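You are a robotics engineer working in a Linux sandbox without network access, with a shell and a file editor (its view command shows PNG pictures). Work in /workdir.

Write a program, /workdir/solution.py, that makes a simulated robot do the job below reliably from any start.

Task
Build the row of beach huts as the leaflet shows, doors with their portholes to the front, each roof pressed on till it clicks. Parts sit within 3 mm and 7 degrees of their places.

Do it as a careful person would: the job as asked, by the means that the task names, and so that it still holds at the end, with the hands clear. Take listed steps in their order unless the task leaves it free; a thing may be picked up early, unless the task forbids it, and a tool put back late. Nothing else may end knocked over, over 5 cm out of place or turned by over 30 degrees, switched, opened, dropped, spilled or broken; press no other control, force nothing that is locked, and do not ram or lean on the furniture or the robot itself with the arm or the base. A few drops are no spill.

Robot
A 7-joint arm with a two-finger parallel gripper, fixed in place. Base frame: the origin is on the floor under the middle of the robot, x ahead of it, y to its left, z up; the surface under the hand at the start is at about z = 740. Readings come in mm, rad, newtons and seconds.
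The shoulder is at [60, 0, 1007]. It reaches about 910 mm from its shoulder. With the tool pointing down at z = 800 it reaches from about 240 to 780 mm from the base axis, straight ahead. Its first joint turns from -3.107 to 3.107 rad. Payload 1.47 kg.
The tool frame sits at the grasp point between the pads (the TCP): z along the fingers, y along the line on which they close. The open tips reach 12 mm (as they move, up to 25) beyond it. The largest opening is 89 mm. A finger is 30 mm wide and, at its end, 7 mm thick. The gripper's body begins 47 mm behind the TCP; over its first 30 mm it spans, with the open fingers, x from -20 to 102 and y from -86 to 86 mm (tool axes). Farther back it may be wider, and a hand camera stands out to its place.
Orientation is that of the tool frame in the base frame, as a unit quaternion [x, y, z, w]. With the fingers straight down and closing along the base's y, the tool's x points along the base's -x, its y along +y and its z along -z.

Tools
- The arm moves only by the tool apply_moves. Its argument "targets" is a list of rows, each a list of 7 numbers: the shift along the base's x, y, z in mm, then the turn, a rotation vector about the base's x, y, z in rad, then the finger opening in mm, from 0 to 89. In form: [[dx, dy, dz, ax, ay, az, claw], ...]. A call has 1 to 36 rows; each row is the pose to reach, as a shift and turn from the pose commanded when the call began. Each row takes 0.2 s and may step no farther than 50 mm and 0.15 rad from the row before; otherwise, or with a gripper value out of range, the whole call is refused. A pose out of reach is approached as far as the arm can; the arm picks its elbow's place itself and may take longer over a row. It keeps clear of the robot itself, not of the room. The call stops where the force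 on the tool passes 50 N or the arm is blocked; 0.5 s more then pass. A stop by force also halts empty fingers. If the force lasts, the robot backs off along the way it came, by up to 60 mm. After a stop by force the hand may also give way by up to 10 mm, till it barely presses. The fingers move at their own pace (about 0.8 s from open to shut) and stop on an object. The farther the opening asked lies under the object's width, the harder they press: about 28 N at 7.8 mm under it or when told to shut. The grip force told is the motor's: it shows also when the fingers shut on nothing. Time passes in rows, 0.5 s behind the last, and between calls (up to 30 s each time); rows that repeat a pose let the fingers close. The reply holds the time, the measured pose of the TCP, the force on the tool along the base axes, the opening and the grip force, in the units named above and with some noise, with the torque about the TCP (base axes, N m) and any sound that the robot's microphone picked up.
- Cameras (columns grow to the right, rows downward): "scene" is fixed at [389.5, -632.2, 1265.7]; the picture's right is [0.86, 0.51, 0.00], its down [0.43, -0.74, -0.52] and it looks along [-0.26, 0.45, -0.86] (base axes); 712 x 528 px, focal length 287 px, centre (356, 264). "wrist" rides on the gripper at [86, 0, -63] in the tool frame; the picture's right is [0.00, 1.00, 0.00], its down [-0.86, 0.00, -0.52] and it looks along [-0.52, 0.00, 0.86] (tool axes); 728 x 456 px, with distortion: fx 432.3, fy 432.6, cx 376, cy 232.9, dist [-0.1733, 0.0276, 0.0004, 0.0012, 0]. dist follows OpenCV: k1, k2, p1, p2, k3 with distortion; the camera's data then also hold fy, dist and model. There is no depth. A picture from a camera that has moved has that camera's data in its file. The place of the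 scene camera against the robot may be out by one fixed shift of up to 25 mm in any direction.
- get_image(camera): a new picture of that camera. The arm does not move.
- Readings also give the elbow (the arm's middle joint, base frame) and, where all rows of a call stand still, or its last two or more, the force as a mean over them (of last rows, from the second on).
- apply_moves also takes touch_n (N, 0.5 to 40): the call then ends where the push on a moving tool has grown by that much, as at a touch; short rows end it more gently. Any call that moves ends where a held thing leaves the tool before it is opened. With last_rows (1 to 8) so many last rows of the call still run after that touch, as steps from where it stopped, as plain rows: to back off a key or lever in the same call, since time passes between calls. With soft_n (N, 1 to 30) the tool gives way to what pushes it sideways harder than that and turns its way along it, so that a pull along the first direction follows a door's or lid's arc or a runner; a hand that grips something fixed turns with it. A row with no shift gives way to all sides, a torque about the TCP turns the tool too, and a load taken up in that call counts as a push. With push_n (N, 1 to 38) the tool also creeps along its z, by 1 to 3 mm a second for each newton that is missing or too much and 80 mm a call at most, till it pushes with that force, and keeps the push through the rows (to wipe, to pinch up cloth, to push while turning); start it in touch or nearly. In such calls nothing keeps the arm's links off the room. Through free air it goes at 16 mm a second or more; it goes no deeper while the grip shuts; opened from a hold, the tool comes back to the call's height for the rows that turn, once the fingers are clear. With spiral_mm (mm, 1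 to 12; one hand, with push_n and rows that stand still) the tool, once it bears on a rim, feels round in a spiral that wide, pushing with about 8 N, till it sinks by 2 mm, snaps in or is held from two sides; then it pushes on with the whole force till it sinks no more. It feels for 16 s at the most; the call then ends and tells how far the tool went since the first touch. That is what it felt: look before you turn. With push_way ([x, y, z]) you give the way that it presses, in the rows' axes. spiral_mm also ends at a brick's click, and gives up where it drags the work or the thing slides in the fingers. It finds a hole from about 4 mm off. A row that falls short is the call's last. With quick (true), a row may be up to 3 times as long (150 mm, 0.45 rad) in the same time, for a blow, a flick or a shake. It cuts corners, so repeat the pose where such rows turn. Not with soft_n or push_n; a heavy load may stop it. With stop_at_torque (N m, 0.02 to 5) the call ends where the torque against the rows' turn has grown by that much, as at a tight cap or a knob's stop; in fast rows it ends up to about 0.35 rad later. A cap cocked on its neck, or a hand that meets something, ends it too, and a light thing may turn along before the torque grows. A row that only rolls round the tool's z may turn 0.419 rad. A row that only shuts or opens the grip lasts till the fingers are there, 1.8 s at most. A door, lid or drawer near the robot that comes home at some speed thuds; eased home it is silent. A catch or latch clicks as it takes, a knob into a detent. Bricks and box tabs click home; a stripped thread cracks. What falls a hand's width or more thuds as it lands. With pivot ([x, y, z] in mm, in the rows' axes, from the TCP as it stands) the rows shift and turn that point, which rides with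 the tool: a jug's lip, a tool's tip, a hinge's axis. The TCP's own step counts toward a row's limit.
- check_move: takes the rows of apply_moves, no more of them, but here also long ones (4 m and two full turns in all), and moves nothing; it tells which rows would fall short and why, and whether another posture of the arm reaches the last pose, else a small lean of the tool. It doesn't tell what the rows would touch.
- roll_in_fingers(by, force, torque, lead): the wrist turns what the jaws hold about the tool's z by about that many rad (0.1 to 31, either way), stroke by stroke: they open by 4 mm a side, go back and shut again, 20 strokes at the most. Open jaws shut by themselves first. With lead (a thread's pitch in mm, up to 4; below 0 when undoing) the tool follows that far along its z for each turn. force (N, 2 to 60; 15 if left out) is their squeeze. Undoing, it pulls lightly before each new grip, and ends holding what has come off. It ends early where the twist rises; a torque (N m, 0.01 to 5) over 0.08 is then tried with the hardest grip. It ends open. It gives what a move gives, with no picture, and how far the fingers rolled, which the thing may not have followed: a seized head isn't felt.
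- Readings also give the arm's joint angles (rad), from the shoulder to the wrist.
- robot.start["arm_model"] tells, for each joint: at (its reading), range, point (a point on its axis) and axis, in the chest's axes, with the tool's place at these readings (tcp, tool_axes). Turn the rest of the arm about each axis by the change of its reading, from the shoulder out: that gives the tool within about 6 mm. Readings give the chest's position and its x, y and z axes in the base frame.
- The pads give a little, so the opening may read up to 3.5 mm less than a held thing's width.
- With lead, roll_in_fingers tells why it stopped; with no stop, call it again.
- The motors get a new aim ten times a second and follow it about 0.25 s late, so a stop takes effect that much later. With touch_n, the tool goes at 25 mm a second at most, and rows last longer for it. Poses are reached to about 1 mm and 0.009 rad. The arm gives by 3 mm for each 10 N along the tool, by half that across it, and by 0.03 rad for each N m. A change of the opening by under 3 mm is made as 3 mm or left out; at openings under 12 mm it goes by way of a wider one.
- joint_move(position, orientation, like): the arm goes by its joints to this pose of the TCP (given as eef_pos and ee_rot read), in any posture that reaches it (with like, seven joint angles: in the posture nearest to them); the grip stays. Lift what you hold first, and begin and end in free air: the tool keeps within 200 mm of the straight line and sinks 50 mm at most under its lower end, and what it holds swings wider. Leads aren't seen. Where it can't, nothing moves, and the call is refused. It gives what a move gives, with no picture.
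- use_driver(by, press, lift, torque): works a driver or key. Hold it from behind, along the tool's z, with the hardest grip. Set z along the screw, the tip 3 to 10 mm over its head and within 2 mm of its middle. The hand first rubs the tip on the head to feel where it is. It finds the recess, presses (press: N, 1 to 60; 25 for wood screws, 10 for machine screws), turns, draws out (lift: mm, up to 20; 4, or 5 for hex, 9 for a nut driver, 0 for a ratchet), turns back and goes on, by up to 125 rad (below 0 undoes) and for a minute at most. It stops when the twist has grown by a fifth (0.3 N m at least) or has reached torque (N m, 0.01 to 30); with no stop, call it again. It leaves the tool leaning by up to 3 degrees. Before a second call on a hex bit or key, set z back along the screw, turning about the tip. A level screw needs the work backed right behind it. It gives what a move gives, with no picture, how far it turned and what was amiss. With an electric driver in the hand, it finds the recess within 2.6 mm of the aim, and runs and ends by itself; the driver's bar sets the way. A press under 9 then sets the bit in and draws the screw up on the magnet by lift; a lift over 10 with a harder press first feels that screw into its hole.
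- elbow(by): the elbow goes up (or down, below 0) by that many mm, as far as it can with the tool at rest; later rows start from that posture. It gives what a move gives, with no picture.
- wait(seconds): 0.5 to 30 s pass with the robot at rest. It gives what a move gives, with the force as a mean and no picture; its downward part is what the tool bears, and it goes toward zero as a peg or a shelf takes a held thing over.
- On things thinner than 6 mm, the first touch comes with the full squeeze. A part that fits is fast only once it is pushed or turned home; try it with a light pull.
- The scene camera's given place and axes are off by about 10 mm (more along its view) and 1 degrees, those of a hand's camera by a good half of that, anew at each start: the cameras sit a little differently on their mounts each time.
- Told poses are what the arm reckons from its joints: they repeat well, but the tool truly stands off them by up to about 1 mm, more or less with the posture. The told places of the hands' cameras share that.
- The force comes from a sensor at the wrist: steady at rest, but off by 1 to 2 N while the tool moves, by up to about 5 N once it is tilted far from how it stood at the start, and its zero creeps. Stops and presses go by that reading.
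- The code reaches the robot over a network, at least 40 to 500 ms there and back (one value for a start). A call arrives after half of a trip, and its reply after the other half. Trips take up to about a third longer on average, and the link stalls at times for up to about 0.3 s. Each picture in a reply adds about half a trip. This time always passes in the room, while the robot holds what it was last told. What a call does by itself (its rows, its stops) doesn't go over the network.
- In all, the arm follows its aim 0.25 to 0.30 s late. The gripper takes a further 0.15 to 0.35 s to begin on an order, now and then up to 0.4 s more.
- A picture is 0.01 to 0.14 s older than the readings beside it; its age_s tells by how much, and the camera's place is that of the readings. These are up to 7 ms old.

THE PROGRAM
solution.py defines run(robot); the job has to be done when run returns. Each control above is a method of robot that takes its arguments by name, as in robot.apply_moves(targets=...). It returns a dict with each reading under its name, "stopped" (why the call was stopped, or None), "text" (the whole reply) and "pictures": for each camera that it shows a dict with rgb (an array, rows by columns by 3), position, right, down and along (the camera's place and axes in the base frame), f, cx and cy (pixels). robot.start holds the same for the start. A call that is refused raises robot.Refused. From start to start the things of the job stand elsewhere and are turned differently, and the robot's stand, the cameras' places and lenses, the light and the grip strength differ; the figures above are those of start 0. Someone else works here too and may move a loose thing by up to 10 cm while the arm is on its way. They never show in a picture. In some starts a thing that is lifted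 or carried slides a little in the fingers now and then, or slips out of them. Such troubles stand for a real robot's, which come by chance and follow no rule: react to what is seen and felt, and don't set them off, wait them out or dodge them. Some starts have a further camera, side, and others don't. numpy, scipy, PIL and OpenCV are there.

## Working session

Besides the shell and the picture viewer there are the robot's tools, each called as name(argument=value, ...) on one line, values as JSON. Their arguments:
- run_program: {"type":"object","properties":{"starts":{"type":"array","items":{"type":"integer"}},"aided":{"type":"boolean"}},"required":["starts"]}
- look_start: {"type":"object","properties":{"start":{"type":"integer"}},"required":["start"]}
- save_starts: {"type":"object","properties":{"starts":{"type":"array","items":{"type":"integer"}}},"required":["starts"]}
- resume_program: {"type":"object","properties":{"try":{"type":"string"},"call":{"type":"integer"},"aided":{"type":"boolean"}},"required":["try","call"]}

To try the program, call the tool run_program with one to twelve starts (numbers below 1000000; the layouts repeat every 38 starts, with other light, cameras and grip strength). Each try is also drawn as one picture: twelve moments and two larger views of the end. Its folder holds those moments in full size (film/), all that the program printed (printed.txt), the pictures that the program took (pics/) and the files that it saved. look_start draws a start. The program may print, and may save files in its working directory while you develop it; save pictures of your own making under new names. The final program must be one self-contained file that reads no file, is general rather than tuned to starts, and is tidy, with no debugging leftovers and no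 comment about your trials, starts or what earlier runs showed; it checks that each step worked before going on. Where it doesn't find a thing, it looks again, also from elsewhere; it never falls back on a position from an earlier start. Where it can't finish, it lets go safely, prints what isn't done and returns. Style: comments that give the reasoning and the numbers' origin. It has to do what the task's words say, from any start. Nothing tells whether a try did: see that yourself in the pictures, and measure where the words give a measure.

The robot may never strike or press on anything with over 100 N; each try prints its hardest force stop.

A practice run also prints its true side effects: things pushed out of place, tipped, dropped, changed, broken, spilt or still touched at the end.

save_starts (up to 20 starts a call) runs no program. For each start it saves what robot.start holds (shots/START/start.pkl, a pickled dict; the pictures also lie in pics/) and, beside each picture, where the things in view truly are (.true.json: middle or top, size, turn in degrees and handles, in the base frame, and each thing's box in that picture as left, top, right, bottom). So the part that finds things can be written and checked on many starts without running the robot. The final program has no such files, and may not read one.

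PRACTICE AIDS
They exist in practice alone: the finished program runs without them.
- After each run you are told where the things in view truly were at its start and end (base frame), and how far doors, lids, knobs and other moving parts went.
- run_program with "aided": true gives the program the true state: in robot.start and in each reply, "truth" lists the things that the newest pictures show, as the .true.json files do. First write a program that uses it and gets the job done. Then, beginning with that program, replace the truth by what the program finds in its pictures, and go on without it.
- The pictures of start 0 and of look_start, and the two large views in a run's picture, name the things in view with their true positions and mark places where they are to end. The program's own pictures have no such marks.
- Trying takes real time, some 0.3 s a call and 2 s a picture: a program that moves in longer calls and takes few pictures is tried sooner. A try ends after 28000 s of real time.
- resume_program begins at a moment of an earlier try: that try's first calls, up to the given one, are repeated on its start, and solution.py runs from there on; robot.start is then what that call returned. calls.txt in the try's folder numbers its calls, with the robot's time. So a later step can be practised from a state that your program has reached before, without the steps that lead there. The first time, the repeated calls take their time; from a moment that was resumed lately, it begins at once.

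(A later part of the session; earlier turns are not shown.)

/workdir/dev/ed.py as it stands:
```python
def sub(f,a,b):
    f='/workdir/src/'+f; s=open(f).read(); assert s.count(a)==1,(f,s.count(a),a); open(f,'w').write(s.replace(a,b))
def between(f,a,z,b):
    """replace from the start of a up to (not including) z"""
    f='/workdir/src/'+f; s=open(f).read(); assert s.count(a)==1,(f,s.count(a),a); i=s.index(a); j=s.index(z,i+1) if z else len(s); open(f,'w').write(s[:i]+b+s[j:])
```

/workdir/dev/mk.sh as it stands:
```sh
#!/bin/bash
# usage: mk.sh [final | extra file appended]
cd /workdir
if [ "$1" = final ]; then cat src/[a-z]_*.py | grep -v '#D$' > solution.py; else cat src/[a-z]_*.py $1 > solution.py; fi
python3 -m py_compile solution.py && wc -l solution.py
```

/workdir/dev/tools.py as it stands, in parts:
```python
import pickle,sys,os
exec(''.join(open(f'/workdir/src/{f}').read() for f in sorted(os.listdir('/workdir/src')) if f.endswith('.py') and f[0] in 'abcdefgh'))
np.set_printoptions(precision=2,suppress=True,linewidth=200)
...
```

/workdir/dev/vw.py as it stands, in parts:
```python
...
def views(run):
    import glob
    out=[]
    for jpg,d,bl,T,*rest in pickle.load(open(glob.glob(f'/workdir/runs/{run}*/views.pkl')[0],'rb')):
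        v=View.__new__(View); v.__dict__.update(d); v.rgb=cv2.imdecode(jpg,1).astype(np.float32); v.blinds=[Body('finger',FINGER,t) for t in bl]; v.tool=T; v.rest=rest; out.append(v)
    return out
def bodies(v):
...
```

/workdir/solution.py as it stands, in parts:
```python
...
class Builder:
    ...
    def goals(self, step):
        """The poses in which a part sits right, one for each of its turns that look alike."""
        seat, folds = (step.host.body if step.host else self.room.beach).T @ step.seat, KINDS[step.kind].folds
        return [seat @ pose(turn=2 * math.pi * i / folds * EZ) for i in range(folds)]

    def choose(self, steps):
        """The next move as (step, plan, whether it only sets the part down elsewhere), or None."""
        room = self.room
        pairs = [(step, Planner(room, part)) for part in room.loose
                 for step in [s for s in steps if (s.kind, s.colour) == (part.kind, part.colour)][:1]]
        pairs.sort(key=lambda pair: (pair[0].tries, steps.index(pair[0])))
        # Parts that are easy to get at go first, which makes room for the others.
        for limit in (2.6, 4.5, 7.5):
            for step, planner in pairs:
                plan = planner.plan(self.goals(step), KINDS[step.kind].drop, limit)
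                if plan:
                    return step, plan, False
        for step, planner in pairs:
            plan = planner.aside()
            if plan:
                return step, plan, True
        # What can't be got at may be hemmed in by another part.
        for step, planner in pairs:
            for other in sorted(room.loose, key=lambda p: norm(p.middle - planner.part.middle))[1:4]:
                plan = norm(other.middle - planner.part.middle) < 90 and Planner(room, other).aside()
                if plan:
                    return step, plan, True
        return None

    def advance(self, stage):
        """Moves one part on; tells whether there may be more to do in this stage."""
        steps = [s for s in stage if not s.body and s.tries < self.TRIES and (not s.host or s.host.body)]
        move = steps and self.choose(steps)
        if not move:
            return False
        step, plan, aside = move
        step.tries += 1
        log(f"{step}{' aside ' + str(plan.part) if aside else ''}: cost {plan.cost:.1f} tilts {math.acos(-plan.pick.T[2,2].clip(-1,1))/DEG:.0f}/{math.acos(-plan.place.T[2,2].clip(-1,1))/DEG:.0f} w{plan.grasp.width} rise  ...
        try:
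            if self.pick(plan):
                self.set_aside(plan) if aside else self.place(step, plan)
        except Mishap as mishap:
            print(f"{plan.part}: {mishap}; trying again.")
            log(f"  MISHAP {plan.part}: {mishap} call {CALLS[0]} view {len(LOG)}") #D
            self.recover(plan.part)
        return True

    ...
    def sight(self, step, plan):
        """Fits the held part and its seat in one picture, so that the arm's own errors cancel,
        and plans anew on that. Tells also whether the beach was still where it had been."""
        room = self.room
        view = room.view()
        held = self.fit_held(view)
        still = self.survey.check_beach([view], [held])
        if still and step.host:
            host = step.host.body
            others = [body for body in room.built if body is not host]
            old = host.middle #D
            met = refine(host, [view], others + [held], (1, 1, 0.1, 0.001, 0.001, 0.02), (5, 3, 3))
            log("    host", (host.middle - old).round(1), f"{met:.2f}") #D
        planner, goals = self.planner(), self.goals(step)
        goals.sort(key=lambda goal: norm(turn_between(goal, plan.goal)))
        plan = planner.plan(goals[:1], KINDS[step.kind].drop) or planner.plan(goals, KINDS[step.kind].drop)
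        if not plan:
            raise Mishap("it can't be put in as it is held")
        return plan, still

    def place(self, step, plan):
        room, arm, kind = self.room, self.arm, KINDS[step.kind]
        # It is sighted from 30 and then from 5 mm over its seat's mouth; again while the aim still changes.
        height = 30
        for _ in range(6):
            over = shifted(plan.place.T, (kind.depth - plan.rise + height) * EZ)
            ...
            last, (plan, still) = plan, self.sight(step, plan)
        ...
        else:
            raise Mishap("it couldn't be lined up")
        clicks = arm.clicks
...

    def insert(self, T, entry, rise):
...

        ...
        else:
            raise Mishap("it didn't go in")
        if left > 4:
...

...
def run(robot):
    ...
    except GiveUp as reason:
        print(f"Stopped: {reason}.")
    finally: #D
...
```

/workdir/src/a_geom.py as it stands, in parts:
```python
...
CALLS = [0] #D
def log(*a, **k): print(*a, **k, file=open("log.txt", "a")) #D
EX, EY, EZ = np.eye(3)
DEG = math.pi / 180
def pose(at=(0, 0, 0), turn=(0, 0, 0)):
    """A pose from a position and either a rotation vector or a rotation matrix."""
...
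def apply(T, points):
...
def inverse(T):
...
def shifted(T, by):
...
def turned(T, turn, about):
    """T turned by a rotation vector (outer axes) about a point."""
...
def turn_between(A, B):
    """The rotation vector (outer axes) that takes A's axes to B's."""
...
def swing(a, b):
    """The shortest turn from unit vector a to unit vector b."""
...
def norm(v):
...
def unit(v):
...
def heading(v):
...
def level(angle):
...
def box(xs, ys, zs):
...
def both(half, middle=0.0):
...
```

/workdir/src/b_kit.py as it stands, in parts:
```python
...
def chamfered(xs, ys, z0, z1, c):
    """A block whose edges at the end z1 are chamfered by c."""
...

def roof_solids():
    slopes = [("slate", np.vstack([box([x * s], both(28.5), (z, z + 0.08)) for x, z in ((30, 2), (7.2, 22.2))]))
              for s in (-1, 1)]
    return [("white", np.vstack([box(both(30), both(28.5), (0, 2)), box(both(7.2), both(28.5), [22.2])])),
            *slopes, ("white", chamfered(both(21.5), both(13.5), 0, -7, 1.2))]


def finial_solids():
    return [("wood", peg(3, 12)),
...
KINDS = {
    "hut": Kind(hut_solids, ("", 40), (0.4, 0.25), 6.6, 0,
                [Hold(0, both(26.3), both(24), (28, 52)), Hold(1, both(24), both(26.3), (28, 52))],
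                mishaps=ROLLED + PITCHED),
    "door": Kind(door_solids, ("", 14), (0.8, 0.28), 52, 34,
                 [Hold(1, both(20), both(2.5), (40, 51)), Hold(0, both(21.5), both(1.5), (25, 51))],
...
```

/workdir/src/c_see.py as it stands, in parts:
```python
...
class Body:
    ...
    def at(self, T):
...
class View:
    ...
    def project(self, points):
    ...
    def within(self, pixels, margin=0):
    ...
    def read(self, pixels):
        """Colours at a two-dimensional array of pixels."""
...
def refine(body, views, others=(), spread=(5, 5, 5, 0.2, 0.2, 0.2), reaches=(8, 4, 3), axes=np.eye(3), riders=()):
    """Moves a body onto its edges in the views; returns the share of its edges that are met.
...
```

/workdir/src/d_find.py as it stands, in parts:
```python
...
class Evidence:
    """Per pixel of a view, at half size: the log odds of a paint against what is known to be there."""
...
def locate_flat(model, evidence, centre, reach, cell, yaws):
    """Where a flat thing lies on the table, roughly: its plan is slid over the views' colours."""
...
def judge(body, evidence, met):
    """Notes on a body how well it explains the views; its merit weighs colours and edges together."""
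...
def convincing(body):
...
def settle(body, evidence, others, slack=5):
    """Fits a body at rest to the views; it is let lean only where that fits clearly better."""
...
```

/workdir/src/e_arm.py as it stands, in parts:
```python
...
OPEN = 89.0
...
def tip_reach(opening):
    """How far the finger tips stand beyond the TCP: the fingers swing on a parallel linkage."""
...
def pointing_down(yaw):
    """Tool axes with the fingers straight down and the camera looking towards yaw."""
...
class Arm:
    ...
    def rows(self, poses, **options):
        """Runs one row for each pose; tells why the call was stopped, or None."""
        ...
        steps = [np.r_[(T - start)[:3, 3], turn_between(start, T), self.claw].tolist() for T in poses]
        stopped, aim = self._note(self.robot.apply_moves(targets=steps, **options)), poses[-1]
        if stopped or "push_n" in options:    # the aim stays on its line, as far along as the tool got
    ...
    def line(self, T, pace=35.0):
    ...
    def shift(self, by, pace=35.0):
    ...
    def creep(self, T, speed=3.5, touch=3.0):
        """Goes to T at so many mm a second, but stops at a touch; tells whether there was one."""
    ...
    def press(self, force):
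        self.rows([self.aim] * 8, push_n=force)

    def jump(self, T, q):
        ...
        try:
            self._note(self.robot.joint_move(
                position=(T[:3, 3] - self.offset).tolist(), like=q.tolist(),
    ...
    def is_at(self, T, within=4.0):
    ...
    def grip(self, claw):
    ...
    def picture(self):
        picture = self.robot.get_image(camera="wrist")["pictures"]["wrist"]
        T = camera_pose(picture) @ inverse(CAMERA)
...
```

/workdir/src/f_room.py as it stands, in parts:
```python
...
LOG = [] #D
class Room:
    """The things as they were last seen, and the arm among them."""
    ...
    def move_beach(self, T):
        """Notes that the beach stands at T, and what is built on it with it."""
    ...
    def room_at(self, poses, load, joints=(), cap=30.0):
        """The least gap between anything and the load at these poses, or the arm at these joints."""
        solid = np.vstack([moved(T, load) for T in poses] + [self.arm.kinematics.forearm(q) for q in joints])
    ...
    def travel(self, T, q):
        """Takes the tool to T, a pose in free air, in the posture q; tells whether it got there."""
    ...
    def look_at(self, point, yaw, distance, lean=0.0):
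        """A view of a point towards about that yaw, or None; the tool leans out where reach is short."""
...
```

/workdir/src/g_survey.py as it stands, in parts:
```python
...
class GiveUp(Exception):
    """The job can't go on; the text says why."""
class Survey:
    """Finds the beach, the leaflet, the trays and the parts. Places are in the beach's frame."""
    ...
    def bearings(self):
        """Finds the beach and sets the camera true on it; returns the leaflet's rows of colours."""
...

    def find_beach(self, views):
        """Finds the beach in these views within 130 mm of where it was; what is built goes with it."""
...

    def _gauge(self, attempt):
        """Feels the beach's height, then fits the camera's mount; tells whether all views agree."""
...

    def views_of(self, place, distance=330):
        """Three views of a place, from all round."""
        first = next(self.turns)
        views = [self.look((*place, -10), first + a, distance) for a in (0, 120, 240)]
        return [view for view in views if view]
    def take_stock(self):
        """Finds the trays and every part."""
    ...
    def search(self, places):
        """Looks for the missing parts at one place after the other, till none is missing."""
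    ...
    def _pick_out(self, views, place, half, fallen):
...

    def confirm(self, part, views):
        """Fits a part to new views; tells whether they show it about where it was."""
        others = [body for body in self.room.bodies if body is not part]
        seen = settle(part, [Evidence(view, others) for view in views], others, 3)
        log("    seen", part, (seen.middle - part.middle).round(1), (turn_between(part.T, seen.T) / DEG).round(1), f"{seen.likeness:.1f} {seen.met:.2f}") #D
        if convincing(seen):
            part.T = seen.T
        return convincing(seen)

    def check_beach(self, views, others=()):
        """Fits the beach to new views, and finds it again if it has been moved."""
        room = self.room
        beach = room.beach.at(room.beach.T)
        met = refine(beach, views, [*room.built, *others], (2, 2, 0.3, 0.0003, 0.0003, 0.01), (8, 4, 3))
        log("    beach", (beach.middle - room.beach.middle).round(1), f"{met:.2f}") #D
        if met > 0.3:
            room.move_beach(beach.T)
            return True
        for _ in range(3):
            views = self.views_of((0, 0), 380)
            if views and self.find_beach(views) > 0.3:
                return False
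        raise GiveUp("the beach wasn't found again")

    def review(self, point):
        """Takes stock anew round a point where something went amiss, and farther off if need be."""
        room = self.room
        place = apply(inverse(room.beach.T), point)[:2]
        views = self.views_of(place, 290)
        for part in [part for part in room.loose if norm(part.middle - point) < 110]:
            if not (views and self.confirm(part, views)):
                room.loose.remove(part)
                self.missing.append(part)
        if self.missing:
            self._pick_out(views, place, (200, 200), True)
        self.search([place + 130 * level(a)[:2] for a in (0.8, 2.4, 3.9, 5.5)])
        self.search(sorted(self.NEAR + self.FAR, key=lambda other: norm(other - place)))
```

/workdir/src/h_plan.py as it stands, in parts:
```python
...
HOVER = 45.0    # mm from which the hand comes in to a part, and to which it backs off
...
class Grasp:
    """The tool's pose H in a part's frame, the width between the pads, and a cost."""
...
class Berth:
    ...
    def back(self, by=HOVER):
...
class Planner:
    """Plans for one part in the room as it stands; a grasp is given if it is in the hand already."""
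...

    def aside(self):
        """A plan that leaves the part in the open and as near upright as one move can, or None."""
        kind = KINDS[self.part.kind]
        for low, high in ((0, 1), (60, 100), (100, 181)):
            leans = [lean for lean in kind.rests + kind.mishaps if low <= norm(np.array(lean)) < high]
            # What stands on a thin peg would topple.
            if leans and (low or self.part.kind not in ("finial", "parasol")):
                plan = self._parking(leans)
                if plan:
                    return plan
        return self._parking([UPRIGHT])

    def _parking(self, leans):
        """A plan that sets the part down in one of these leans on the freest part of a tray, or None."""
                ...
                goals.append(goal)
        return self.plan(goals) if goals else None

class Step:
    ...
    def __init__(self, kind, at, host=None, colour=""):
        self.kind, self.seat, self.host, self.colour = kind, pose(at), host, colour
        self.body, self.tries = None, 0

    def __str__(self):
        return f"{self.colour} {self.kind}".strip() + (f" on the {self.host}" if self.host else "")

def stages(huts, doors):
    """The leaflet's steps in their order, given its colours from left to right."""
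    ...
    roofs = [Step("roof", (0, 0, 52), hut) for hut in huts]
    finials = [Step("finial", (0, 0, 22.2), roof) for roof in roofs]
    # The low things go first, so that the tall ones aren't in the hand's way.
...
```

```bash
cd /workdir && python3 - <<'E'
exec(open('/workdir/dev/ed.py').read())
between('b_kit.py','def roof_solids','def finial_solids','''def roof_solids():
    slopes = [("slate", np.vstack([box([x * s], both(28.9), (z, z + 0.08)) for x, z in ((30.4, 2.3), (7, 22.3))]))
              for s in (-1, 1)]
    return [("white", np.vstack([box(both(30.4), both(28.9), (0, 2.3)), box(both(7), both(28.9), [22.3])])),
            *slopes, ("white", chamfered(both(21.5), both(13.5), 0, -7, 1.2))]


''')
between('g_survey.py','    def find_beach','    def _gauge','''    def fit_beach(self, views, slack, others=()):
        """Fits the beach, with what is built on it, within about slack mm; gives the edges met and its pose."""
        beach, *built = (body.at(body.T) for body in (self.room.beach, *self.room.built))
        met = refine(beach, views, others, (slack, slack, 0.3, 1e-4, 1e-4, slack / 150),
                     (4 * slack, 2 * slack, 4, 3), riders=built)
        return met, pose(beach.T[:3, 3], heading(beach.T[:3, 0]) * EZ)

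    def find_beach(self, views):
        """Finds the beach in these views within 130 mm of where it was; tells whether it did."""
        room, old = self.room, self.room.beach.T
        room.move_beach(locate_flat(self.beach, [Evidence(view) for view in views], old[:3, 3], 130, 4,
                                    heading(old[:3, 0]) + np.arange(-45, 46, 3) * DEG)[0].T)
        met, T = self.fit_beach(views, 6)
        room.move_beach(T)
        log(f"    find beach {met:.2f}", (T - old)[:3, 3].round(1)) #D
        return met > 0.3

''')
between('g_survey.py','    def confirm','','''    def confirm(self, part, views):
        """Fits a part to new views; tells whether they show it about where it was."""
        others = [body for body in self.room.bodies if body is not part]
        seen = settle(part, [Evidence(view, others) for view in views], others, 3)
        log("    seen", part, (seen.middle - part.middle).round(1), (turn_between(part.T, seen.T) / DEG).round(1), f"{seen.likeness:.1f} {seen.met:.2f}") #D
        if convincing(seen):
            part.T = seen.T
        return convincing(seen)

    def check_beach(self, views, others=()):
        """Tells whether new views show the beach about where it was; if not, it is found again."""
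        room = self.room
        met, T = self.fit_beach(views, 2, others)
        if met < 0.45:    # a true fit meets half of the edges or more
            met, T = max((met, T), self.fit_beach(views, 6, others), key=lambda fit: fit[0])
        log("    beach", (T - room.beach.T)[:3, 3].round(1), f"{met:.2f}") #D
        if met > 0.33:
            room.move_beach(T)
            return True
        for _ in range(3):
            views, old = self.views_of((0, 0), 380), room.beach.T
            if views and self.find_beach(views):
                return False
            room.move_beach(old)
        raise GiveUp("the beach wasn't found again")

    def around(self, point, distance=290):
        """Three views of a point of the room, from all round."""
        x, y, z = apply(inverse(self.room.beach.T), point)
        return self.views_of((x, y), distance, z)

    def forget(self, part):
        self.room.loose.remove(part)
        self.missing.append(part)

    def review(self, point):
        """Takes stock anew round a point where something went amiss, and farther off if need be."""
        room = self.room
        place, views = apply(inverse(room.beach.T), point)[:2], self.around(point)
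        if views and (abs(place) < (230, 160)).all():
            self.check_beach(views, room.loose)
        for part in [part for part in room.loose if norm(part.middle - point) < 130]:
            if not (views and self.confirm(part, views)):
                self.forget(part)
        if self.missing:
            self._pick_out(views, place, (200, 200), True)
        self.search([place + 130 * level(a)[:2] for a in (0.8, 2.4, 3.9, 5.5)])
        self.search(sorted(self.NEAR + self.FAR, key=lambda other: norm(other - place)))

''')
sub('g_survey.py','def views_of(self, place, distance=330):','def views_of(self, place, distance=330, height=-10):')
sub('g_survey.py','self.look((*place, -10), first + a','self.look((*place, height), first + a')
between('h_plan.py','    def aside','    def _parking','''    def aside(self):
        """A plan that leaves the part in the open and as near upright as one move can, or None."""
        kind = KINDS[self.part.kind]
        for low, high in ((0, 1), (60, 100), (100, 181)):
            leans = [lean for lean in kind.rests + kind.mishaps if low <= norm(np.array(lean)) < high]
            # What stands on a thin peg would topple.
            if leans and (low or self.part.kind not in ("finial", "parasol")):
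                plan = self._parking(leans)
                if plan:
                    return plan
        return self._parking([swing(self.part.T[2, :3], EZ) / DEG], 15)

''')
sub('h_plan.py','def _parking(self, leans):','def _parking(self, leans, drop=0):')
sub('h_plan.py','return self.plan(goals) if goals else None','return self.plan(goals, drop) if goals else None')
sub('h_plan.py','self.body, self.tries = None, 0\n','self.body, self.tries, self.clicked = None, 0, False\n')
sub('h_plan.py','    def __str__(self):\n        return f"{self.colour} {self.kind}".strip() + (','    def takes(self, part):\n        return (part.kind, part.colour) == (self.kind, self.colour)\n\n    def __str__(self):\n        return f"{self.colour} {self.kind}".strip() + (')
sub('h_plan.py','(0, 0, 22.2), roof','(0, 0, 22), roof')
sub('e_arm.py','self.rows([self.aim] * 8, push_n=force)','self.rows([self.aim] * 8, push_n=force, soft_n=2)')
E
cat > src/i_build.py <<'E'

# ----------------------------------------------------------------------------------------
# Handling a part
# ----------------------------------------------------------------------------------------


class Mishap(Exception):
    """A pick or a placing didn't go as planned; the text says what was seen or felt."""


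def fit_held(held, tool, view, known):
    """The part in the hand as a view shows it, given its pose in the room if it has kept its place.

    Flat pads leave it free only to slide along them and to turn about the line on which they
    close. So an edge counts by how far these motions shift it, and the less likely a motion is
    (none, straight down, any), the better it has to fit.
    """
    axes, evidence = tool[:3, :3], Evidence(view, known)

    def fit(P, slide, turn, doubt):
        body = held.at(P)
        met = refine(body, [view], (), (slide, 0.5, slide, 0.005, turn, 0.005), (6, 4, 3), axes)
        motion, edges = body.edges
        weight = np.minimum(norm(motion[:, ::2] * (1, 1, 0.04)), 2) + 0.05
        judge(body, [evidence], met).worth = weight @ edges / weight.sum() + 0.1 * body.likeness - doubt
        return body

    down = unit(axes[2, 1] * axes[:, 1] - EZ)
    fits = [fit(held.T, 0.2, 0.005, 0)]
    fits += [fit(shifted(held.T, s * down), 0.7, 0.005, 0.07) for s in np.arange(1.5, 20, 2.5)]
    steps, tries = np.linspace(-12, 12, 13), []
    shifts = box(steps, [0], steps) @ axes.T
    for angle in range(-48, 49, 8):
        body = held.at(turned(held.T, angle * DEG * axes[:, 1], apply(tool, 15 * EZ)))
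        score = evidence.score(body, shifts, held.shape.radius / 14)[0]
        score = score - 0.002 * abs(score.max()) * norm(shifts)
        tries.append((score.max(), shifted(body.T, shifts[score.argmax()])))
    tries = [P for _, P in sorted(tries, key=lambda t: -t[0])[:3]]
    fits += [fit(P, 3, 0.2, 0.17) for P in (held.T, *tries)]
    best = max(fits, key=lambda body: body.worth)
    log("    held", *(f"{((b.middle - held.middle) @ axes).round(1)} {turn_between(held.T, b.T) @ axes[:, 1] / DEG:.1f} {b.likeness:.1f} {b.worth:.2f}{'*' * (b is best)} |" for b in (max(g, key=lambda b: b.worth) for g in (fits[:1], fits[1:9], fits[9:]))), "SLID" * (best is not fits[0])) #D
    return best


class Hand:
    """Takes parts up and sets them down."""

    def __init__(self, room, survey):
        self.room, self.arm, self.survey = room, room.arm, survey
        self.trouble = None    # the place to look at if what is under way goes amiss

    def pick(self, plan):
        """Takes a part up; tells False if a close look shows that it calls for another plan."""
        room, arm, part, grasp, way = self.room, self.arm, plan.part, plan.grasp, plan.pick.way
        self.trouble, arm.claw = part.middle, OPEN
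        # One view is across the fingers, and one along them from where they then go down.
        across = plan.pick.T[:3, 1] * np.sign(np.cross(part.middle, plan.pick.T[:3, 1])[2])
        side = room.look_at(part.middle, heading(across), 190)
        arm.claw = plan.pick.opening
        if not room.travel(plan.pick.back(), plan.postures[0]):
            raise Mishap("the hand didn't get there")
        if abs(arm.opening - arm.claw) > 2:
            arm.grip(arm.claw)
        before = part.T
        if not self.survey.confirm(part, [view for view in (side, room.view()) if view]):
            raise Mishap("it isn't where it was")
        if KINDS[part.kind].round:    # a round part's spin needn't be followed
            change = swing(before[:3, 2], part.T[:3, 2])
        else:
            change = turn_between(before, part.T)
        centre = apply(before, part.shape.middle)
        T = shifted(turned(plan.pick.T, change, centre), part.middle - centre)
        if norm(part.middle - centre) > 4 or norm(change) > 8 * DEG:
            return False
        arm.line(shifted(T, HOVER * way))
        if arm.creep(shifted(T, 4 * way), 25, 4) or arm.creep(T, 7):
            log("    short by", arm.T[:3, 3] - T[:3, 3], arm.force) #D
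            if not arm.is_at(T, 2.5):
                arm.line(shifted(T, HOVER * way), 10)
                raise Mishap("the fingers met something on the way down")
            arm.shift(0.6 * way)
        # 8 mm under the width gives the hardest grip, and a lost part then shows as a narrower opening.
        arm.grip(grasp.width - 8)
        log("    grip", arm.opening, grasp.width, arm.force, (arm.T[:3, 3] - T[:3, 3]).round(1)) #D
        if not -3.6 < arm.opening - grasp.width < 2.5:
            arm.grip(plan.pick.opening)
            arm.line(shifted(T, HOVER * way), 10)
            raise Mishap("the fingers didn't close on it")
        # The pads centre the part between them.
        room.loose.remove(part)
        room.held = part.at(shifted(inverse(T) @ part.T, (inverse(arm.T) @ T)[:3, 3] * (1, 0, 1)))
        self.carry(arm.shift(14 * EZ, 5) or arm.shift((HOVER - 14) * EZ))
        return True

    def gripping(self):
        return self.room.held is not None and self.arm.opening > self.arm.claw + 2

    def carry(self, stopped):
        """Checks a move with a part in the hand."""
        room = self.room
        if not self.gripping():
            self.trouble = apply(self.arm.T, room.held.middle) * (1, 1, 0) + room.table * EZ
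            self.survey.missing.append(room.held)
            room.held = None
            raise Mishap("it slipped out of the fingers")
        if stopped:
            raise Mishap("the hand was stopped on its way")

    def planner(self):
        held, arm = self.room.held, self.arm
        return Planner(self.room, held.at(arm.T @ held.T), Grasp(inverse(held.T), round(arm.opening, 1), 0))

    def look(self):
        """Takes a view and notes how the part sits in the fingers; returns both."""
        room, view = self.room, self.room.view()
        held = fit_held(room.held.at(self.arm.T @ room.held.T), self.arm.T, view, room.bodies)
        room.held.T = inverse(self.arm.T) @ held.T
        return view, held

    def let_go(self, opening, way, P):
        """Opens the fingers and backs off; returns the part, which is expected to come to rest at P."""
        room, arm = self.room, self.arm
        part = room.held.at(P)
        arm.shift(0.5 * EZ)
        arm.grip(opening)
        room.held, self.trouble = None, part.middle
        room.loose.append(part)
        if not arm.shift(10 * way, 5):
            arm.shift((HOVER - 10) * way)
        return part

    def lower(self, by):
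        """Goes down by so much at most, till the part or the fingers touch."""
        arm = self.arm
        if not arm.creep(shifted(arm.aim, (12 - by) * EZ), 25):
            arm.creep(shifted(arm.aim, -12 * EZ))
        self.carry(None)

    def set_aside(self, plan):
        room, arm = self.room, self.arm
        self.carry(not room.travel(shifted(plan.place.T, 35 * EZ), plan.postures[1]))
        self.look()
        T = plan.goal @ inverse(room.held.T)
        if norm(turn_between(T, plan.place.T)) < 10 * DEG:
            self.carry(arm.line(shifted(T, (35 + plan.rise) * EZ)))
        self.lower(35 + 5 * (plan.rise == 0))
        part = self.let_go(plan.place.opening, plan.place.way, shifted(arm.T @ room.held.T, -plan.rise * EZ))
        if not self.survey.confirm(part, [room.view()]):
            raise Mishap("it didn't stay as it was set down")

    def free(self):
        """Sets down what is held: in the open if that can be done, else on what lies under it."""
        room, arm = self.room, self.arm
        try:
            if room.held:
                self.carry(None)
                arm.shift(40 * EZ, 10)
                self.look()
                plan = self.planner().aside()
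                if plan:
                    self.set_aside(plan)
        except Mishap as mishap:
            log("    free:", mishap) #D
        try:
            if room.held:
                self.lower(arm.T[2, 3] - room.table)
                self.let_go(arm.opening + 8, EZ, arm.T @ room.held.T)
        except Mishap as mishap:
            log("    free:", mishap) #D

    def insert(self, T, entry, ring, snap):
        """Lowers the held part by entry mm from its seat's mouth to T; tells whether it got there.

        Seats have about 0.5 mm of play, as much as the arm's scatter; so where the part comes
        down on the rim, it is lifted and tried again on a ring round the aim. snap is how far
        short it may stop because the rest is to be pressed.
        """
        arm = self.arm
        for tap in [np.zeros(3)] + [0.7 * ring * level(2.4 * i) for i in range(3 + 3 * ring)]:
            here = shifted(T, tap)
            self.carry(arm.line(shifted(here, (entry + 2.5) * EZ)))
            arm.creep(shifted(here, max(entry - 6, -1.5) * EZ), touch=4)
            self.carry(None)
            left = (arm.T - T)[2, 3]
            log(f"    tap {(tap @ T[:3, :3])[:2].round(1)} left {left:.1f} of {entry:.1f}", arm.force, ((arm.T - here)[:3, 3] * (1, 1, 0) @ T[:3, :3])[:2].round(1)) #D
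            if left < max(entry - 2.5, 1.0):
                break
        else:
            return False
        if left > 5:
            arm.creep(shifted(here, 2 * EZ), 12, 5)
        for touch in (6, 12):
            if (arm.T - T)[2, 3] > snap + (0.5 if touch < 10 else 1.5):
                arm.creep(shifted(here, -1.5 * EZ), touch=touch)
                log(f"    in: left {arm.T[2, 3] - T[2, 3]:.1f}", arm.force) #D
        self.carry(None)
        return (arm.T - T)[2, 3] < snap + 2.5

    def press(self, roof):
        """Presses a roof on with the finger tips on its ridge, since it would slide between the pads.

        Push fits take up to 35 N. Tells whether it clicked.
        """
        room, arm = self.room, self.arm
        ridge = roof.T[:3, 1] * np.sign(roof.T[:3, 1] @ arm.T[:3, 1])
        for turn in (-90, 90):
            T = pose(apply(roof.T, (22 + tip_reach(20)) * EZ), pointing_down(heading(ridge) + turn * DEG))
            postures = arm.kinematics.postures(T)
            arm.claw, clicks = 20, arm.clicks
            if postures and room.travel(shifted(T, 25 * EZ), postures[0][1]):
                break
        else:
            return False
        if not arm.creep(shifted(T, 9 * EZ), 25):
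            arm.creep(shifted(T, -2 * EZ))
        log("    ridge at", (arm.T - T)[2, 3].round(1), end=" ") #D
        for force in (18, 28, 38, 38):
            if arm.clicks == clicks and (arm.T - T)[2, 3] < 5.5:
                arm.press(force)
                log("pressed", force, (arm.T - T)[:3, 3].round(1), (turn_between(T, arm.T) / DEG).round(1), arm.force, end=" ") #D
        arm.line(shifted(T, 30 * EZ), 6)
        log() #D
        return arm.clicks > clicks

E
cat > src/j_job.py <<'E'

# ----------------------------------------------------------------------------------------
# The job
# ----------------------------------------------------------------------------------------


class Builder:
    TRIES = 8    # moves for one step; a part that lies badly may take three of them to be stood up

    def __init__(self, robot):
        self.room = Room(robot)
        self.arm, self.survey = self.room.arm, Survey(self.room)
        self.hand = Hand(self.room, self.survey)
        self.steps = []

    def build(self):
        leaflet = stages(*self.survey.bearings())
        self.steps = [step for stage in leaflet for step in stage]
        self.survey.take_stock()
        for _ in range(2):
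            for stage in leaflet:
                self.work(stage)
            if self.inspect():
                break

    def due(self, stage):
        return [s for s in stage if not s.body and s.tries < self.TRIES and (not s.host or s.host.body)]

    def work(self, stage):
        """Does a stage. Parts that aren't found or can't be taken are looked for anew, twice."""
        for again in range(3):
            if again and self.due(stage):
                for part in [p for p in self.room.loose if any(step.takes(p) for step in self.due(stage))]:
                    self.survey.forget(part)
                self.survey.search(Survey.NEAR + Survey.FAR)
            while self.advance(stage):
                pass

    def goals(self, step):
        """The poses in which a part sits right, one for each of its turns that look alike."""
        seat, folds = (step.host.body if step.host else self.room.beach).T @ step.seat, KINDS[step.kind].folds
        return [seat @ pose(turn=2 * math.pi * i / folds * EZ) for i in range(folds)]

    def seat_of(self, step, part):
        """The goal at which a part is seen to sit, well within the task's 3 mm and 7 degrees; or None."""
        goal = min(self.goals(step), key=lambda goal: norm(turn_between(goal, part.T)))
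        turn = swing(EZ, part.T[:3, 2]) if KINDS[step.kind].round else turn_between(goal, part.T)
        off = (part.middle - part.at(goal).middle) * (1, 1, 1)
        log("    sits", (off @ goal[:3, :3]).round(1), (turn / DEG).round(1)) if norm(off) < 30 else None #D
        return goal if norm(off) < 2.3 and norm(turn) < 5.5 * DEG else None

    def choose(self, steps):
        """The next move as (step, plan, whether it only sets the part down elsewhere), or None."""
        room = self.room
        pairs = [(step, Planner(room, part)) for part in room.loose
                 for step in [s for s in steps if s.takes(part)][:1]]
        pairs.sort(key=lambda pair: (pair[0].tries, steps.index(pair[0])))
        # Parts that are easy to get at go first, which makes room for the others.
        for limit in (2.6, 4.5, 7.5):
            for step, planner in pairs:
                plan = planner.plan(self.goals(step), KINDS[step.kind].drop, limit)
                if plan:
                    return step, plan, False
        for step, planner in pairs:
            plan = planner.aside()
            if plan:
                return step, plan, True
        # What can't be got at may be hemmed in by another part.
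        for step, planner in pairs:
            for other in sorted(room.loose, key=lambda p: norm(p.middle - planner.part.middle))[1:4]:
                plan = norm(other.middle - planner.part.middle) < 90 and Planner(room, other).aside()
                if plan:
                    return step, plan, True
        return None

    def advance(self, stage):
        """Moves one part on; tells whether there may be more to do in this stage."""
        steps = self.due(stage)
        for step, part in itertools.product(steps, self.room.loose):
            if step.takes(part) and self.accept(step, part):
                return True
        move = steps and self.choose(steps)
        if not move:
            return False
        step, plan, aside = move
        step.tries += 1
        log(f"{step}{' aside ' + str(plan.part) if aside else ''}: cost {plan.cost:.1f} tilts {math.acos(-plan.pick.T[2,2].clip(-1,1))/DEG:.0f}/{math.acos(-plan.place.T[2,2].clip(-1,1))/DEG:.0f} w{plan.grasp.width} rise {plan.rise:.0f} call {CALLS[0]} view {len(LOG)}") #D
        try:
            if self.hand.pick(plan):
                self.hand.set_aside(plan) if aside else self.place(step, plan)
        except Mishap as mishap:
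            print(f"{plan.part}: {mishap}.")
            log(f"  MISHAP {plan.part}: {mishap} call {CALLS[0]} view {len(LOG)}") #D
            self.hand.free()
            self.arm.claw = self.arm.opening
            self.arm.shift(30 * EZ, 10)
            self.arm.claw = OPEN
            self.survey.review(self.hand.trouble)
        return True

    def sight(self, step, plan):
        """Fits the held part and its seat in one picture, so that the arm's own errors cancel,
        and plans anew on that. Tells also whether the beach was still where it had been."""
        view, held = self.hand.look()
        still = self.survey.check_beach([view], [held])
        if still and step.host:    # it has half a millimetre of play on its own seat
            host = step.host.body
            others = [body for body in self.room.built if body is not host]
            old = host.middle #D
            met = refine(host, [view], others + [held], (0.5, 0.5, 0.1, 0.001, 0.001, 0.01), (4, 3))
            log("    host", (host.middle - old).round(1), f"{met:.2f}") #D
            if met < 0.15:
                raise Mishap(f"the {host} isn't as it was built")
        planner, goals, drop = self.hand.planner(), self.goals(step), KINDS[step.kind].drop
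        goals.sort(key=lambda goal: norm(turn_between(goal, plan.goal)))
        plan = planner.plan(goals[:1], drop) or planner.plan(goals, drop)
        if not plan:
            raise Mishap("it can't be put in as it is held")
        return plan, still

    def line_up(self, step, plan):
        """Sights the part from high over its seat and then from 5 mm, and again while the aim changes."""
        room, arm, depth, close = self.room, self.arm, KINDS[step.kind].depth, False
        for _ in range(7):
            mouth = shifted(plan.place.T, (depth - plan.rise) * EZ)
            if close:
                self.hand.carry(arm.line(pose(np.r_[mouth[:2, 3], arm.aim[2, 3]], mouth[:3, :3])))
                if arm.creep(shifted(mouth, 5 * EZ), 25):
                    arm.shift(5 * EZ)
                self.hand.carry(None)
            else:
                self.hand.carry(not room.travel(shifted(mouth, 35 * EZ), plan.postures[1]))
            last, (plan, still) = plan, self.sight(step, plan)
            change = norm((plan.goal @ plan.grasp.H - last.goal @ last.grasp.H)[:3, 3])
            change += 30 * norm(turn_between(plan.place.T, last.place.T))
            if still and close and change < 2.5:
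                return plan
            if close and change > 6:
                self.hand.carry(arm.shift(25 * EZ))
            close = still and change <= 6
        raise Mishap("it couldn't be lined up")

    def place(self, step, plan):
        room, arm, hand, depth = self.room, self.arm, self.hand, KINDS[step.kind].depth
        hand.trouble, clicks = plan.goal[:3, 3], arm.clicks
        for ring in (1, 2, 3):
            plan = self.line_up(step, plan)
            # A roof meets its catch half way down its plug.
            if hand.insert(plan.place.T, depth - plan.rise, ring, depth / 2 * (step.kind == "roof")):
                break
            hand.carry(arm.line(shifted(arm.aim, (plan.place.T[2, 3] + depth + 15 - arm.aim[2, 3]) * EZ), 5))
        else:
            raise Mishap("it didn't go in")
        part = hand.let_go(plan.place.opening, plan.place.way, plan.goal)
        if step.kind == "roof":
            step.clicked = arm.clicks > clicks or hand.press(part)
        # One view may mistake the part's distance, so views from all round have the last word.
        if self.survey.confirm(part, [room.view()]) and self.accept(step, part):
            return
        part.T, views = plan.goal, self.survey.around(plan.goal[:3, 3], 230)
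        if not (views and self.survey.check_beach(views, [part]) and self.survey.confirm(part, views)
                and self.accept(step, part)):
            raise Mishap("it doesn't sit right")

    def accept(self, step, part):
        """Counts a step as done if this part is seen to sit right, and a roof has clicked."""
        goal = self.seat_of(step, part)
        if goal is None:
            return False
        if step.kind == "roof" and not step.clicked:
            step.clicked = self.hand.press(part.at(goal))
            if not step.clicked:
                return False
        if not KINDS[step.kind].round:
            part.T = goal
        else:
            part.T = pose(goal[:3, 3], heading(part.T[:3, 0]) * EZ)
        self.room.loose.remove(part)
        self.room.built.append(part)
        step.body = part
        return True

    def inspect(self):
        """Looks the whole model over; a part that isn't there any more is to be done again."""
        room, survey, sound = self.room, self.survey, True
        self.arm.claw = OPEN
        views = [survey.look((x, 0, 35), turn, 270, 12) for x, turn in ((-70, -20), (0, 20), (70, -20), (70, 20))]
        views = [view for view in views if view]
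        if not views or not survey.check_beach(views, room.loose):
            return False
        for step in reversed(self.steps):
            part = step.body
            if not part or survey.shows(part, views) or survey.shows(part, survey.around(part.middle, 230)):
                continue
            if not any(other.host is step and other.body for other in self.steps):
                print(f"{step}: it is no longer in its place.")
                room.built.remove(part)
                survey.missing.append(part)
                step.body, sound = None, False
                survey.review(part.middle)
        return sound

    def finish(self):
        """Lets go of what may be held and lifts the hand well clear."""
        room, arm = self.room, self.arm
        self.hand.free()
        arm.claw = arm.opening
        arm.shift(np.clip(room.table + 260 - arm.T[2, 3], 0, 200) * EZ)


def run(robot):
    np.set_printoptions(precision=2, suppress=True) #D
    import pickle #D
    for name in ("apply_moves", "joint_move", "get_image", "wait"): #D
        def counted(f=getattr(robot, name), **k): #D
            r = f(**k); CALLS[0] += 1; return r #D
        setattr(robot, name, counted) #D
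    builder = Builder(robot)
    try:
        builder.build()
    except (GiveUp, robot.Refused) as reason:
        print(f"Stopped: {reason}.")
    finally:
        pickle.dump([(cv2.imencode(".jpg", v.rgb.astype(np.uint8), (1, 97))[1], {k: x for k, x in v.__dict__.items() if k not in ("rgb", "blinds")}, [b.T for b in v.blinds], *rest) for v, *rest in LOG], open("views.pkl", "wb")) #D
        builder.finish()
    undone = [str(step) for step in builder.steps if not step.body] if builder.steps else ["anything"]
    print(f"Not done: {'; '.join(undone)}." if undone else "The row of beach huts is built.")
E
python3 - <<'E'
exec(open('/workdir/dev/ed.py').read())
sub('g_survey.py','    def check_beach','''    def shows(self, part, views):
        """Tells whether these views show a built part at its place, give or take its play."""
        others, seen = [body for body in self.room.bodies if body is not part], part.at(part.T)
        views = [view for view in views if view.within(view.project(part.middle), 20)]
        met = refine(seen, views, others, (0.7, 0.7, 0.5, 0.01, 0.01, 0.02), (4, 3))
        if views: judge(seen, [Evidence(view, others) for view in views], met); log("    shows", part, len(views), (seen.middle - part.middle).round(1), f"{seen.likeness:.1f} {seen.met:.2f}") #D
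        return bool(views) and convincing(judge(seen, [Evidence(view, others) for view in views], met))

    def check_beach''')
E
sed -i "s/f\[0\] in 'abcdefgh'/f[0] in 'abcdefghij'/" dev/tools.py; echo 'def log(*a,**k): print(*a,**k) if VERBOSE else None
VERBOSE=True' >> dev/tools.py
export OMP_NUM_THREADS=1 OPENBLAS_NUM_THREADS=1
cat > dev/hf.py <<'E'
# in-hand fit test: the first view of each carry, with the assumed pose disturbed
exec(open('/workdir/dev/vw.py').read())
import time
VERBOSE=False
rng=np.random.default_rng(0)
kinds=sys.argv[1].split(',')
for r in sys.argv[2:]:
    V=views(r)
    for i,v in enumerate(V):
        if v.rest[2] and not V[i-1].rest[2] and (kinds==['all'] or v.rest[2][0] in kinds):
            h=held(v)[0]; ax=v.tool[:3,:3]; B=bodies(v); out=[]; t=time.time()
            for dz,dx,a in ((0,0,0),(3,0,0),(8,0,0),(4,2,10),(0,0,-20)):
                P=shifted(turned(h.T,a*DEG*ax[:,1],apply(v.tool,15*EZ)),dz*EZ+dx*ax[:,0])
                b=fit_held(h.at(P),v.tool,v,B); e=(b.middle-h.middle)@ax
                out.append(f"{e[0]:5.1f}{e[2]:5.1f}{turn_between(h.T,b.T)@ax[:,1]/DEG:5.0f}")
            print(r[-7:],i,f'{h.kind:7}','|'.join(out),f'{(time.time()-t)/5:.1f}s')
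E
python3 dev/hf.py all 013_start20 013_start8
```

```text
Traceback (most recent call last):
  File "/workdir/dev/hf.py", line 14, in <module>
    b=fit_held(h.at(P),v.tool,v,B); e=(b.middle-h.middle)@ax
  File "<string>", line 1801, in fit_held
  File "<string>", line 1797, in fit
AttributeError: 'Body' object has no attribute 'likeness'
```

```bash
cd /workdir && export OMP_NUM_THREADS=1 OPENBLAS_NUM_THREADS=1 && python3 - <<'E'
exec(open('/workdir/dev/ed.py').read())
sub('i_build.py','''        judge(body, [evidence], met).worth = weight @ edges / weight.sum() + 0.1 * body.likeness - doubt
''','''        body.worth = weight @ edges / weight.sum() + 0.1 * judge(body, [evidence], met).likeness - doubt
''')
E
python3 dev/hf.py all 013_start20 013_start8
```

```text
start20 25 hut       0.2 -0.6   -0|  0.3 -0.8   -0|  0.3 -0.8   -0|  0.3 -0.8   -0|  0.3 -0.8   -0 0.3s
start20 30 hut       0.5 -0.4    0|  0.7 -0.7    0|  0.7 -0.7    0|  0.7 -0.7    0|  0.7 -0.7    0 0.3s
start20 35 hut      -0.2 -0.2   -0| -0.2 -0.3   -0| -0.2 -0.3   -0| -0.2 -0.3   -0| -2.5 -0.3  -20 0.3s
start20 40 hut       1.3  6.5   -2|  1.3  6.5   -2|  1.3  6.5   -2|  1.2  5.3   -3|  1.2  4.7   -4 0.3s
start20 45 door     -0.1 -0.1    0| -0.3  0.4   -0| -0.4  0.3   -1|  4.0  7.1  -34| -2.5  0.2   12 0.2s
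start20 50 door     -0.1 -0.1    0|  0.4 -0.9   -0|  0.4 -0.9   -0|  4.1  5.4  -36| -0.4  5.0   -9 0.2s
start20 55 door     -0.6  0.1   -1| -0.7  0.3   -0| -1.1  0.4    0| -1.0  0.3    0|  0.8 -0.6   -5 0.2s
start20 60 door      0.0  0.0    0| -0.4  0.6    0| -0.4  0.6    0|  4.7  5.5  -35|  1.0  0.0   -3 0.1s
start20 65 roof      0.3 -0.0    0|  0.3 -0.0    0|  0.3 -0.0    0|  0.4 -0.0    1|  0.2 -0.8   -2 0.2s
start20 70 roof      0.1 -0.5    0|  0.2 -0.6    0|  0.2 -0.6    0|  0.2 -0.6    0|  0.3 -0.2    2 0.2s
start20 76 roof      0.5 -0.5    0|  0.6 -0.6    0|  0.6 -0.6    0|  0.7 -0.6    1|  0.8  3.2    9 0.2s
start20 81 roof      0.3 -0.1    0|  0.3 -0.2    0|  0.3 -0.2    0|  0.3 -0.2    0|  0.3 -0.2    0 0.2s
start20 87 roof      0.4 -0.4    0|  0.5 -0.4    0|  0.5 -0.4    0|  0.5 -0.4    1|  0.5 -0.4    1 0.2s
start20 92 roof     -0.3 -0.4   -1| -0.3 -0.4   -1| -0.3 -0.4   -1| -0.5 -0.5   -2| -0.5 -0.5   -2 0.2s
start20 101 roof      0.4 -0.8    0|  0.5 -0.9    0|  0.5 -0.9    0|  0.5 -0.9    0|  0.5 -0.9    0 0.2s
start20 106 finial   -0.2 -0.2   -0|  0.4 -0.9   -0|  0.4 -0.9   -0|  2.6 -3.9   10| -1.1  8.7  -20 0.1s
start20 115 finial    0.0  0.0   -0| -0.4  0.5   -0| -0.4  0.5   -0|  1.5 -4.2   10| -0.4  7.8  -20 0.1s
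_start8 31 hut       0.7 -0.0   -0|  0.8 -0.1   -0|  0.8 -0.1   -0|  0.8 -0.1   -0|  0.8 -0.1   -0 0.3s
_start8 36 hut       0.3 -0.5   -0|  0.4 -0.6   -0|  0.4 -0.6   -0|  0.4 -0.8   -0|  0.3  0.5   -1 0.3s
_start8 41 hut       1.0 12.5    0|  1.0 12.5    0|  1.0 12.5    0|  2.7  9.7    9|  0.8 10.0   -2 0.3s
_start8 47 hut       0.4  4.9   -0|  0.4  4.9   -0|  0.4  4.9   -0|  0.4  4.7   -0|  0.4  4.9   -0 0.3s
_start8 52 door     -0.2 -0.2    0|  0.1 -1.2   -0|  0.1 -1.2   -0|  6.0 -4.4   10| -0.0  0.3   -3 0.1s
_start8 59 door     -0.0 -0.1   -0|  0.5 -1.7    0|  1.4 -3.3   -0|  4.8 -5.4    2|  1.2 -1.4   -2 0.2s
_start8 70 door     -0.1 -0.1   -0|  0.3 -1.6    0|  0.3 -1.6    0|  2.5 -2.1   -3|  1.0 -0.9   -3 0.1s
_start8 75 door     -0.1  0.1   -0| -0.8  0.8   -1| -0.8  0.8   -1| -0.6  0.5   -0| -0.6  0.6   -0 0.1s
_start8 79 door      0.0 -0.0    0|  0.7 -1.3    0|  0.7 -1.3    0|  0.1  4.6   -6|  0.8 -0.1   -2 0.2s
_start8 84 roof      0.3 -0.3    0|  0.3 -0.3    0|  0.3 -0.3    0|  1.4  2.0   10|  0.3 -1.3   -2 0.2s
```

```bash
cd /workdir && export OMP_NUM_THREADS=1 OPENBLAS_NUM_THREADS=1 && python3 - <<'E'
exec(open('/workdir/dev/ed.py').read())
sub('i_build.py','''    axes, evidence = tool[:3, :3], Evidence(view, known)

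    def fit(P, slide, turn, doubt):
        body = held.at(P)
        met = refine(body, [view], (), (slide, 0.5, slide, 0.005, turn, 0.005), (6, 4, 3), axes)
''','''    evidence, side = Evidence(view, known), tool[:3, 1]
    down = unit(side[2] * side - EZ + 0.01 * tool[:3, 2])
    axes = np.array([np.cross(side, down), side, down]).T

    def fit(P, aside, sink, turn, doubt):
        body = held.at(P)
        met = refine(body, [view], (), (aside, 0.5, sink, 0.005, turn, 0.005), (6, 4, 3), axes)
''')
sub('i_build.py','''    down = unit(axes[2, 1] * axes[:, 1] - EZ)
    fits = [fit(held.T, 0.2, 0.005, 0)]
    fits += [fit(shifted(held.T, s * down), 0.7, 0.005, 0.07) for''','''    fits = [fit(held.T, 0.2, 0.2, 0.005, 0)]
    fits += [fit(shifted(held.T, s * down), 0.15, 2, 0.003, 0.07) for''')
sub('i_build.py','fit(P, 3, 0.2, 0.17)','fit(P, 3, 3, 0.2, 0.17)')
sub('i_build.py','angle * DEG * axes[:, 1], apply','angle * DEG * side, apply')
E
python3 dev/hf.py door,finial 013_start20 013_start8 | cut -c1-62; sh dev/mk.sh
```

```text
start20 45 door     -0.1 -0.1    0| -0.0 -0.5    0| -0.4  0.3 
start20 50 door     -0.1 -0.1    0| -0.0 -0.4   -0|  0.0 -0.4 
start20 55 door     -0.6  0.1   -1| -0.0 -1.2   -0| -1.1  0.4 
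start20 60 door      0.0  0.0    0| -0.5  0.8    1| -0.2  0.7 
start20 106 finial   -0.2 -0.2   -0| -0.0 -0.4   -0| -0.0 -0.4
start20 115 finial    0.0  0.0   -0| -0.0  0.1   -0| -0.0  0.1
_start8 52 door     -0.2 -0.2    0| -0.0 -0.9   -0| -0.0 -0.9 
_start8 59 door     -0.0 -0.1   -0|  0.0 -0.3   -0|  0.0 -0.3 
_start8 70 door     -0.1 -0.1   -0|  0.0 -1.2    0|  0.0 -1.2 
_start8 75 door     -0.1  0.1   -0| -0.3  0.2   -0| -0.3  0.2 
_start8 79 door      0.0 -0.0    0|  0.0  0.6   -0|  0.0  0.6 
2224 solution.py
```

run_program(starts=[20,8])

```text
start 20: the program ran to its end; ended at 2921 s after 1158 calls; force stops 0; side effects: none; picture: runs/014_start20/film.png
truly, at the start (base frame, mm): model beach middle [481.0, -347.0, 756.0], turned -146.0 degrees; red beach hut middle [570.0, -118.0, 774.0], turned -134.0 degrees; yellow hut door middle [293.0, -477.0, 775.0], turned -135.0 degrees; yellow beach hut middle [630.0, 69.0, 774.0], turned -134.0 degrees; blue hut door middle [336.0, -520.0, 775.0], turned -135.0 degrees; finial middle [167.0, -477.0, 768.0], turned 171.0 degrees; green beach hut middle [507.0, -57.0, 774.0], turned -134.0 degrees; red hut door middle [244.0, -527.0, 775.0], turned -135.0 degrees; finial middle [237.0, -489.0, 768.0], turned -35.0 degrees; blue beach hut middle [569.0, 6.0, 774.0], turned -134.0 degrees; green hut door middle [286.0, -569.0, 775.0], turned -135.0 degrees; finial middle [195.0, -438.0, 768.0], turned 51.0 degrees; rowing boat middle [191.0, -396.0, 764.0], turned -135.0 degrees; gull post middle [182.0, -659.0, 776.0], turned 135.0 degrees; parasol middle [106.0, -559.0, 778.0], turned 43.0 degrees; lifebuoy middle [125.0, -373.0, 745.0], turned 2.0 degrees
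truly, at the end (base frame, mm): model beach middle [481.0, -347.0, 756.0], turned -146.0 degrees; red beach hut middle [595.0, -318.0, 786.0], turned -146.0 degrees; yellow hut door middle [584.0, -302.0, 785.0], turned -145.0 degrees; finial middle [595.0, -318.0, 843.0], turned 8.0 degrees; yellow beach hut middle [533.0, -359.0, 786.0], turned -146.0 degrees; blue hut door middle [522.0, -343.0, 785.0], turned -146.0 degrees; finial middle [411.0, -441.0, 843.0], turned -159.0 degrees; green beach hut middle [472.0, -400.0, 786.0], turned -146.0 degrees; red hut door middle [462.0, -383.0, 785.0], turned -147.0 degrees; finial middle [472.0, -400.0, 843.0], turned 2.0 degrees; blue beach hut middle [411.0, -441.0, 786.0], turned -146.0 degrees; green hut door middle [517.0, -56.0, 750.0], turned 30.0 degrees; finial middle [533.0, -359.0, 843.0], turned 78.0 degrees; rowing boat middle [534.0, -254.0, 764.0], turned -146.0 degrees; gull post middle [356.0, -373.0, 779.0], turned -146.0 degrees; parasol middle [418.0, -332.0, 780.0], turned 34.0 degrees
green door: it slipped out of the fingers.
green door: it isn't where it was.
buoy: it can't be put in as it is held.
buoy: it can't be put in as it is held.
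buoy: it can't be put in as it is held.
Not done: green door on the blue hut; buoy.

start 8: the program ran to its end; ended at 729 s after 337 calls; force stops 0; side effects: none; picture: runs/014_start8/film.png
truly, at the start (base frame, mm): model beach middle [387.0, -368.0, 756.0], turned -137.0 degrees; red beach hut middle [511.0, -166.0, 774.0], turned -132.0 degrees; yellow hut door middle [187.0, -513.0, 775.0], turned -135.0 degrees; finial middle [-50.0, -586.0, 758.0], turned 29.0 degrees; yellow beach hut middle [563.0, 23.0, 774.0], turned -132.0 degrees; blue hut door middle [230.0, -555.0, 775.0], turned -135.0 degrees; finial middle [120.0, -488.0, 770.0], turned -135.0 degrees; green beach hut middle [446.0, -108.0, 774.0], turned -132.0 degrees; red hut door middle [138.0, -562.0, 775.0], turned -135.0 degrees; finial middle [88.0, -520.0, 770.0], turned -135.0 degrees; blue beach hut middle [504.0, -43.0, 774.0], turned -132.0 degrees; green hut door middle [180.0, -605.0, 775.0], turned -135.0 degrees; finial middle [85.0, -582.0, 768.0], turned 49.0 degrees; rowing boat middle [132.0, -294.0, 751.0], turned 103.0 degrees; gull post middle [57.0, -688.0, 776.0], turned 43.0 degrees; parasol middle [277.0, -595.0, 770.0], turned -82.0 degrees
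truly, at the end (base frame, mm): model beach middle [387.0, -368.0, 756.0], turned -137.0 degrees; red beach hut middle [495.0, -322.0, 786.0], turned -137.0 degrees; yellow hut door middle [481.0, -307.0, 785.0], turned -137.0 degrees; finial middle [-50.0, -585.0, 758.0], turned 29.0 degrees; yellow beach hut middle [441.0, -372.0, 786.0], turned -138.0 degrees; blue hut door middle [428.0, -357.0, 785.0], turned -138.0 degrees; finial middle [120.0, -488.0, 770.0], turned -135.0 degrees; green beach hut middle [387.0, -422.0, 786.0], turned -137.0 degrees; red hut door middle [374.0, -407.0, 785.0], turned -137.0 degrees; finial middle [88.0, -520.0, 770.0], turned -135.0 degrees; blue beach hut middle [333.0, -472.0, 786.0], turned -137.0 degrees; green hut door middle [319.0, -457.0, 785.0], turned -137.0 degrees; finial middle [85.0, -582.0, 768.0], turned 49.0 degrees; rowing boat middle [132.0, -294.0, 751.0], turned 103.0 degrees; gull post middle [57.0, -688.0, 776.0], turned 43.0 degrees; parasol middle [277.0, -595.0, 770.0], turned -82.0 degrees
roof: it isn't where it was.
Stopped: the beach wasn't found again.
Not done: roof on the yellow hut; roof on the green hut; roof on the blue hut; finial on the roof on the red hut; finial on the roof on the yellow hut; finial on the roof on the green hut; finial on the roof on the blue hut; boat; buoy; parasol; gull.
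```

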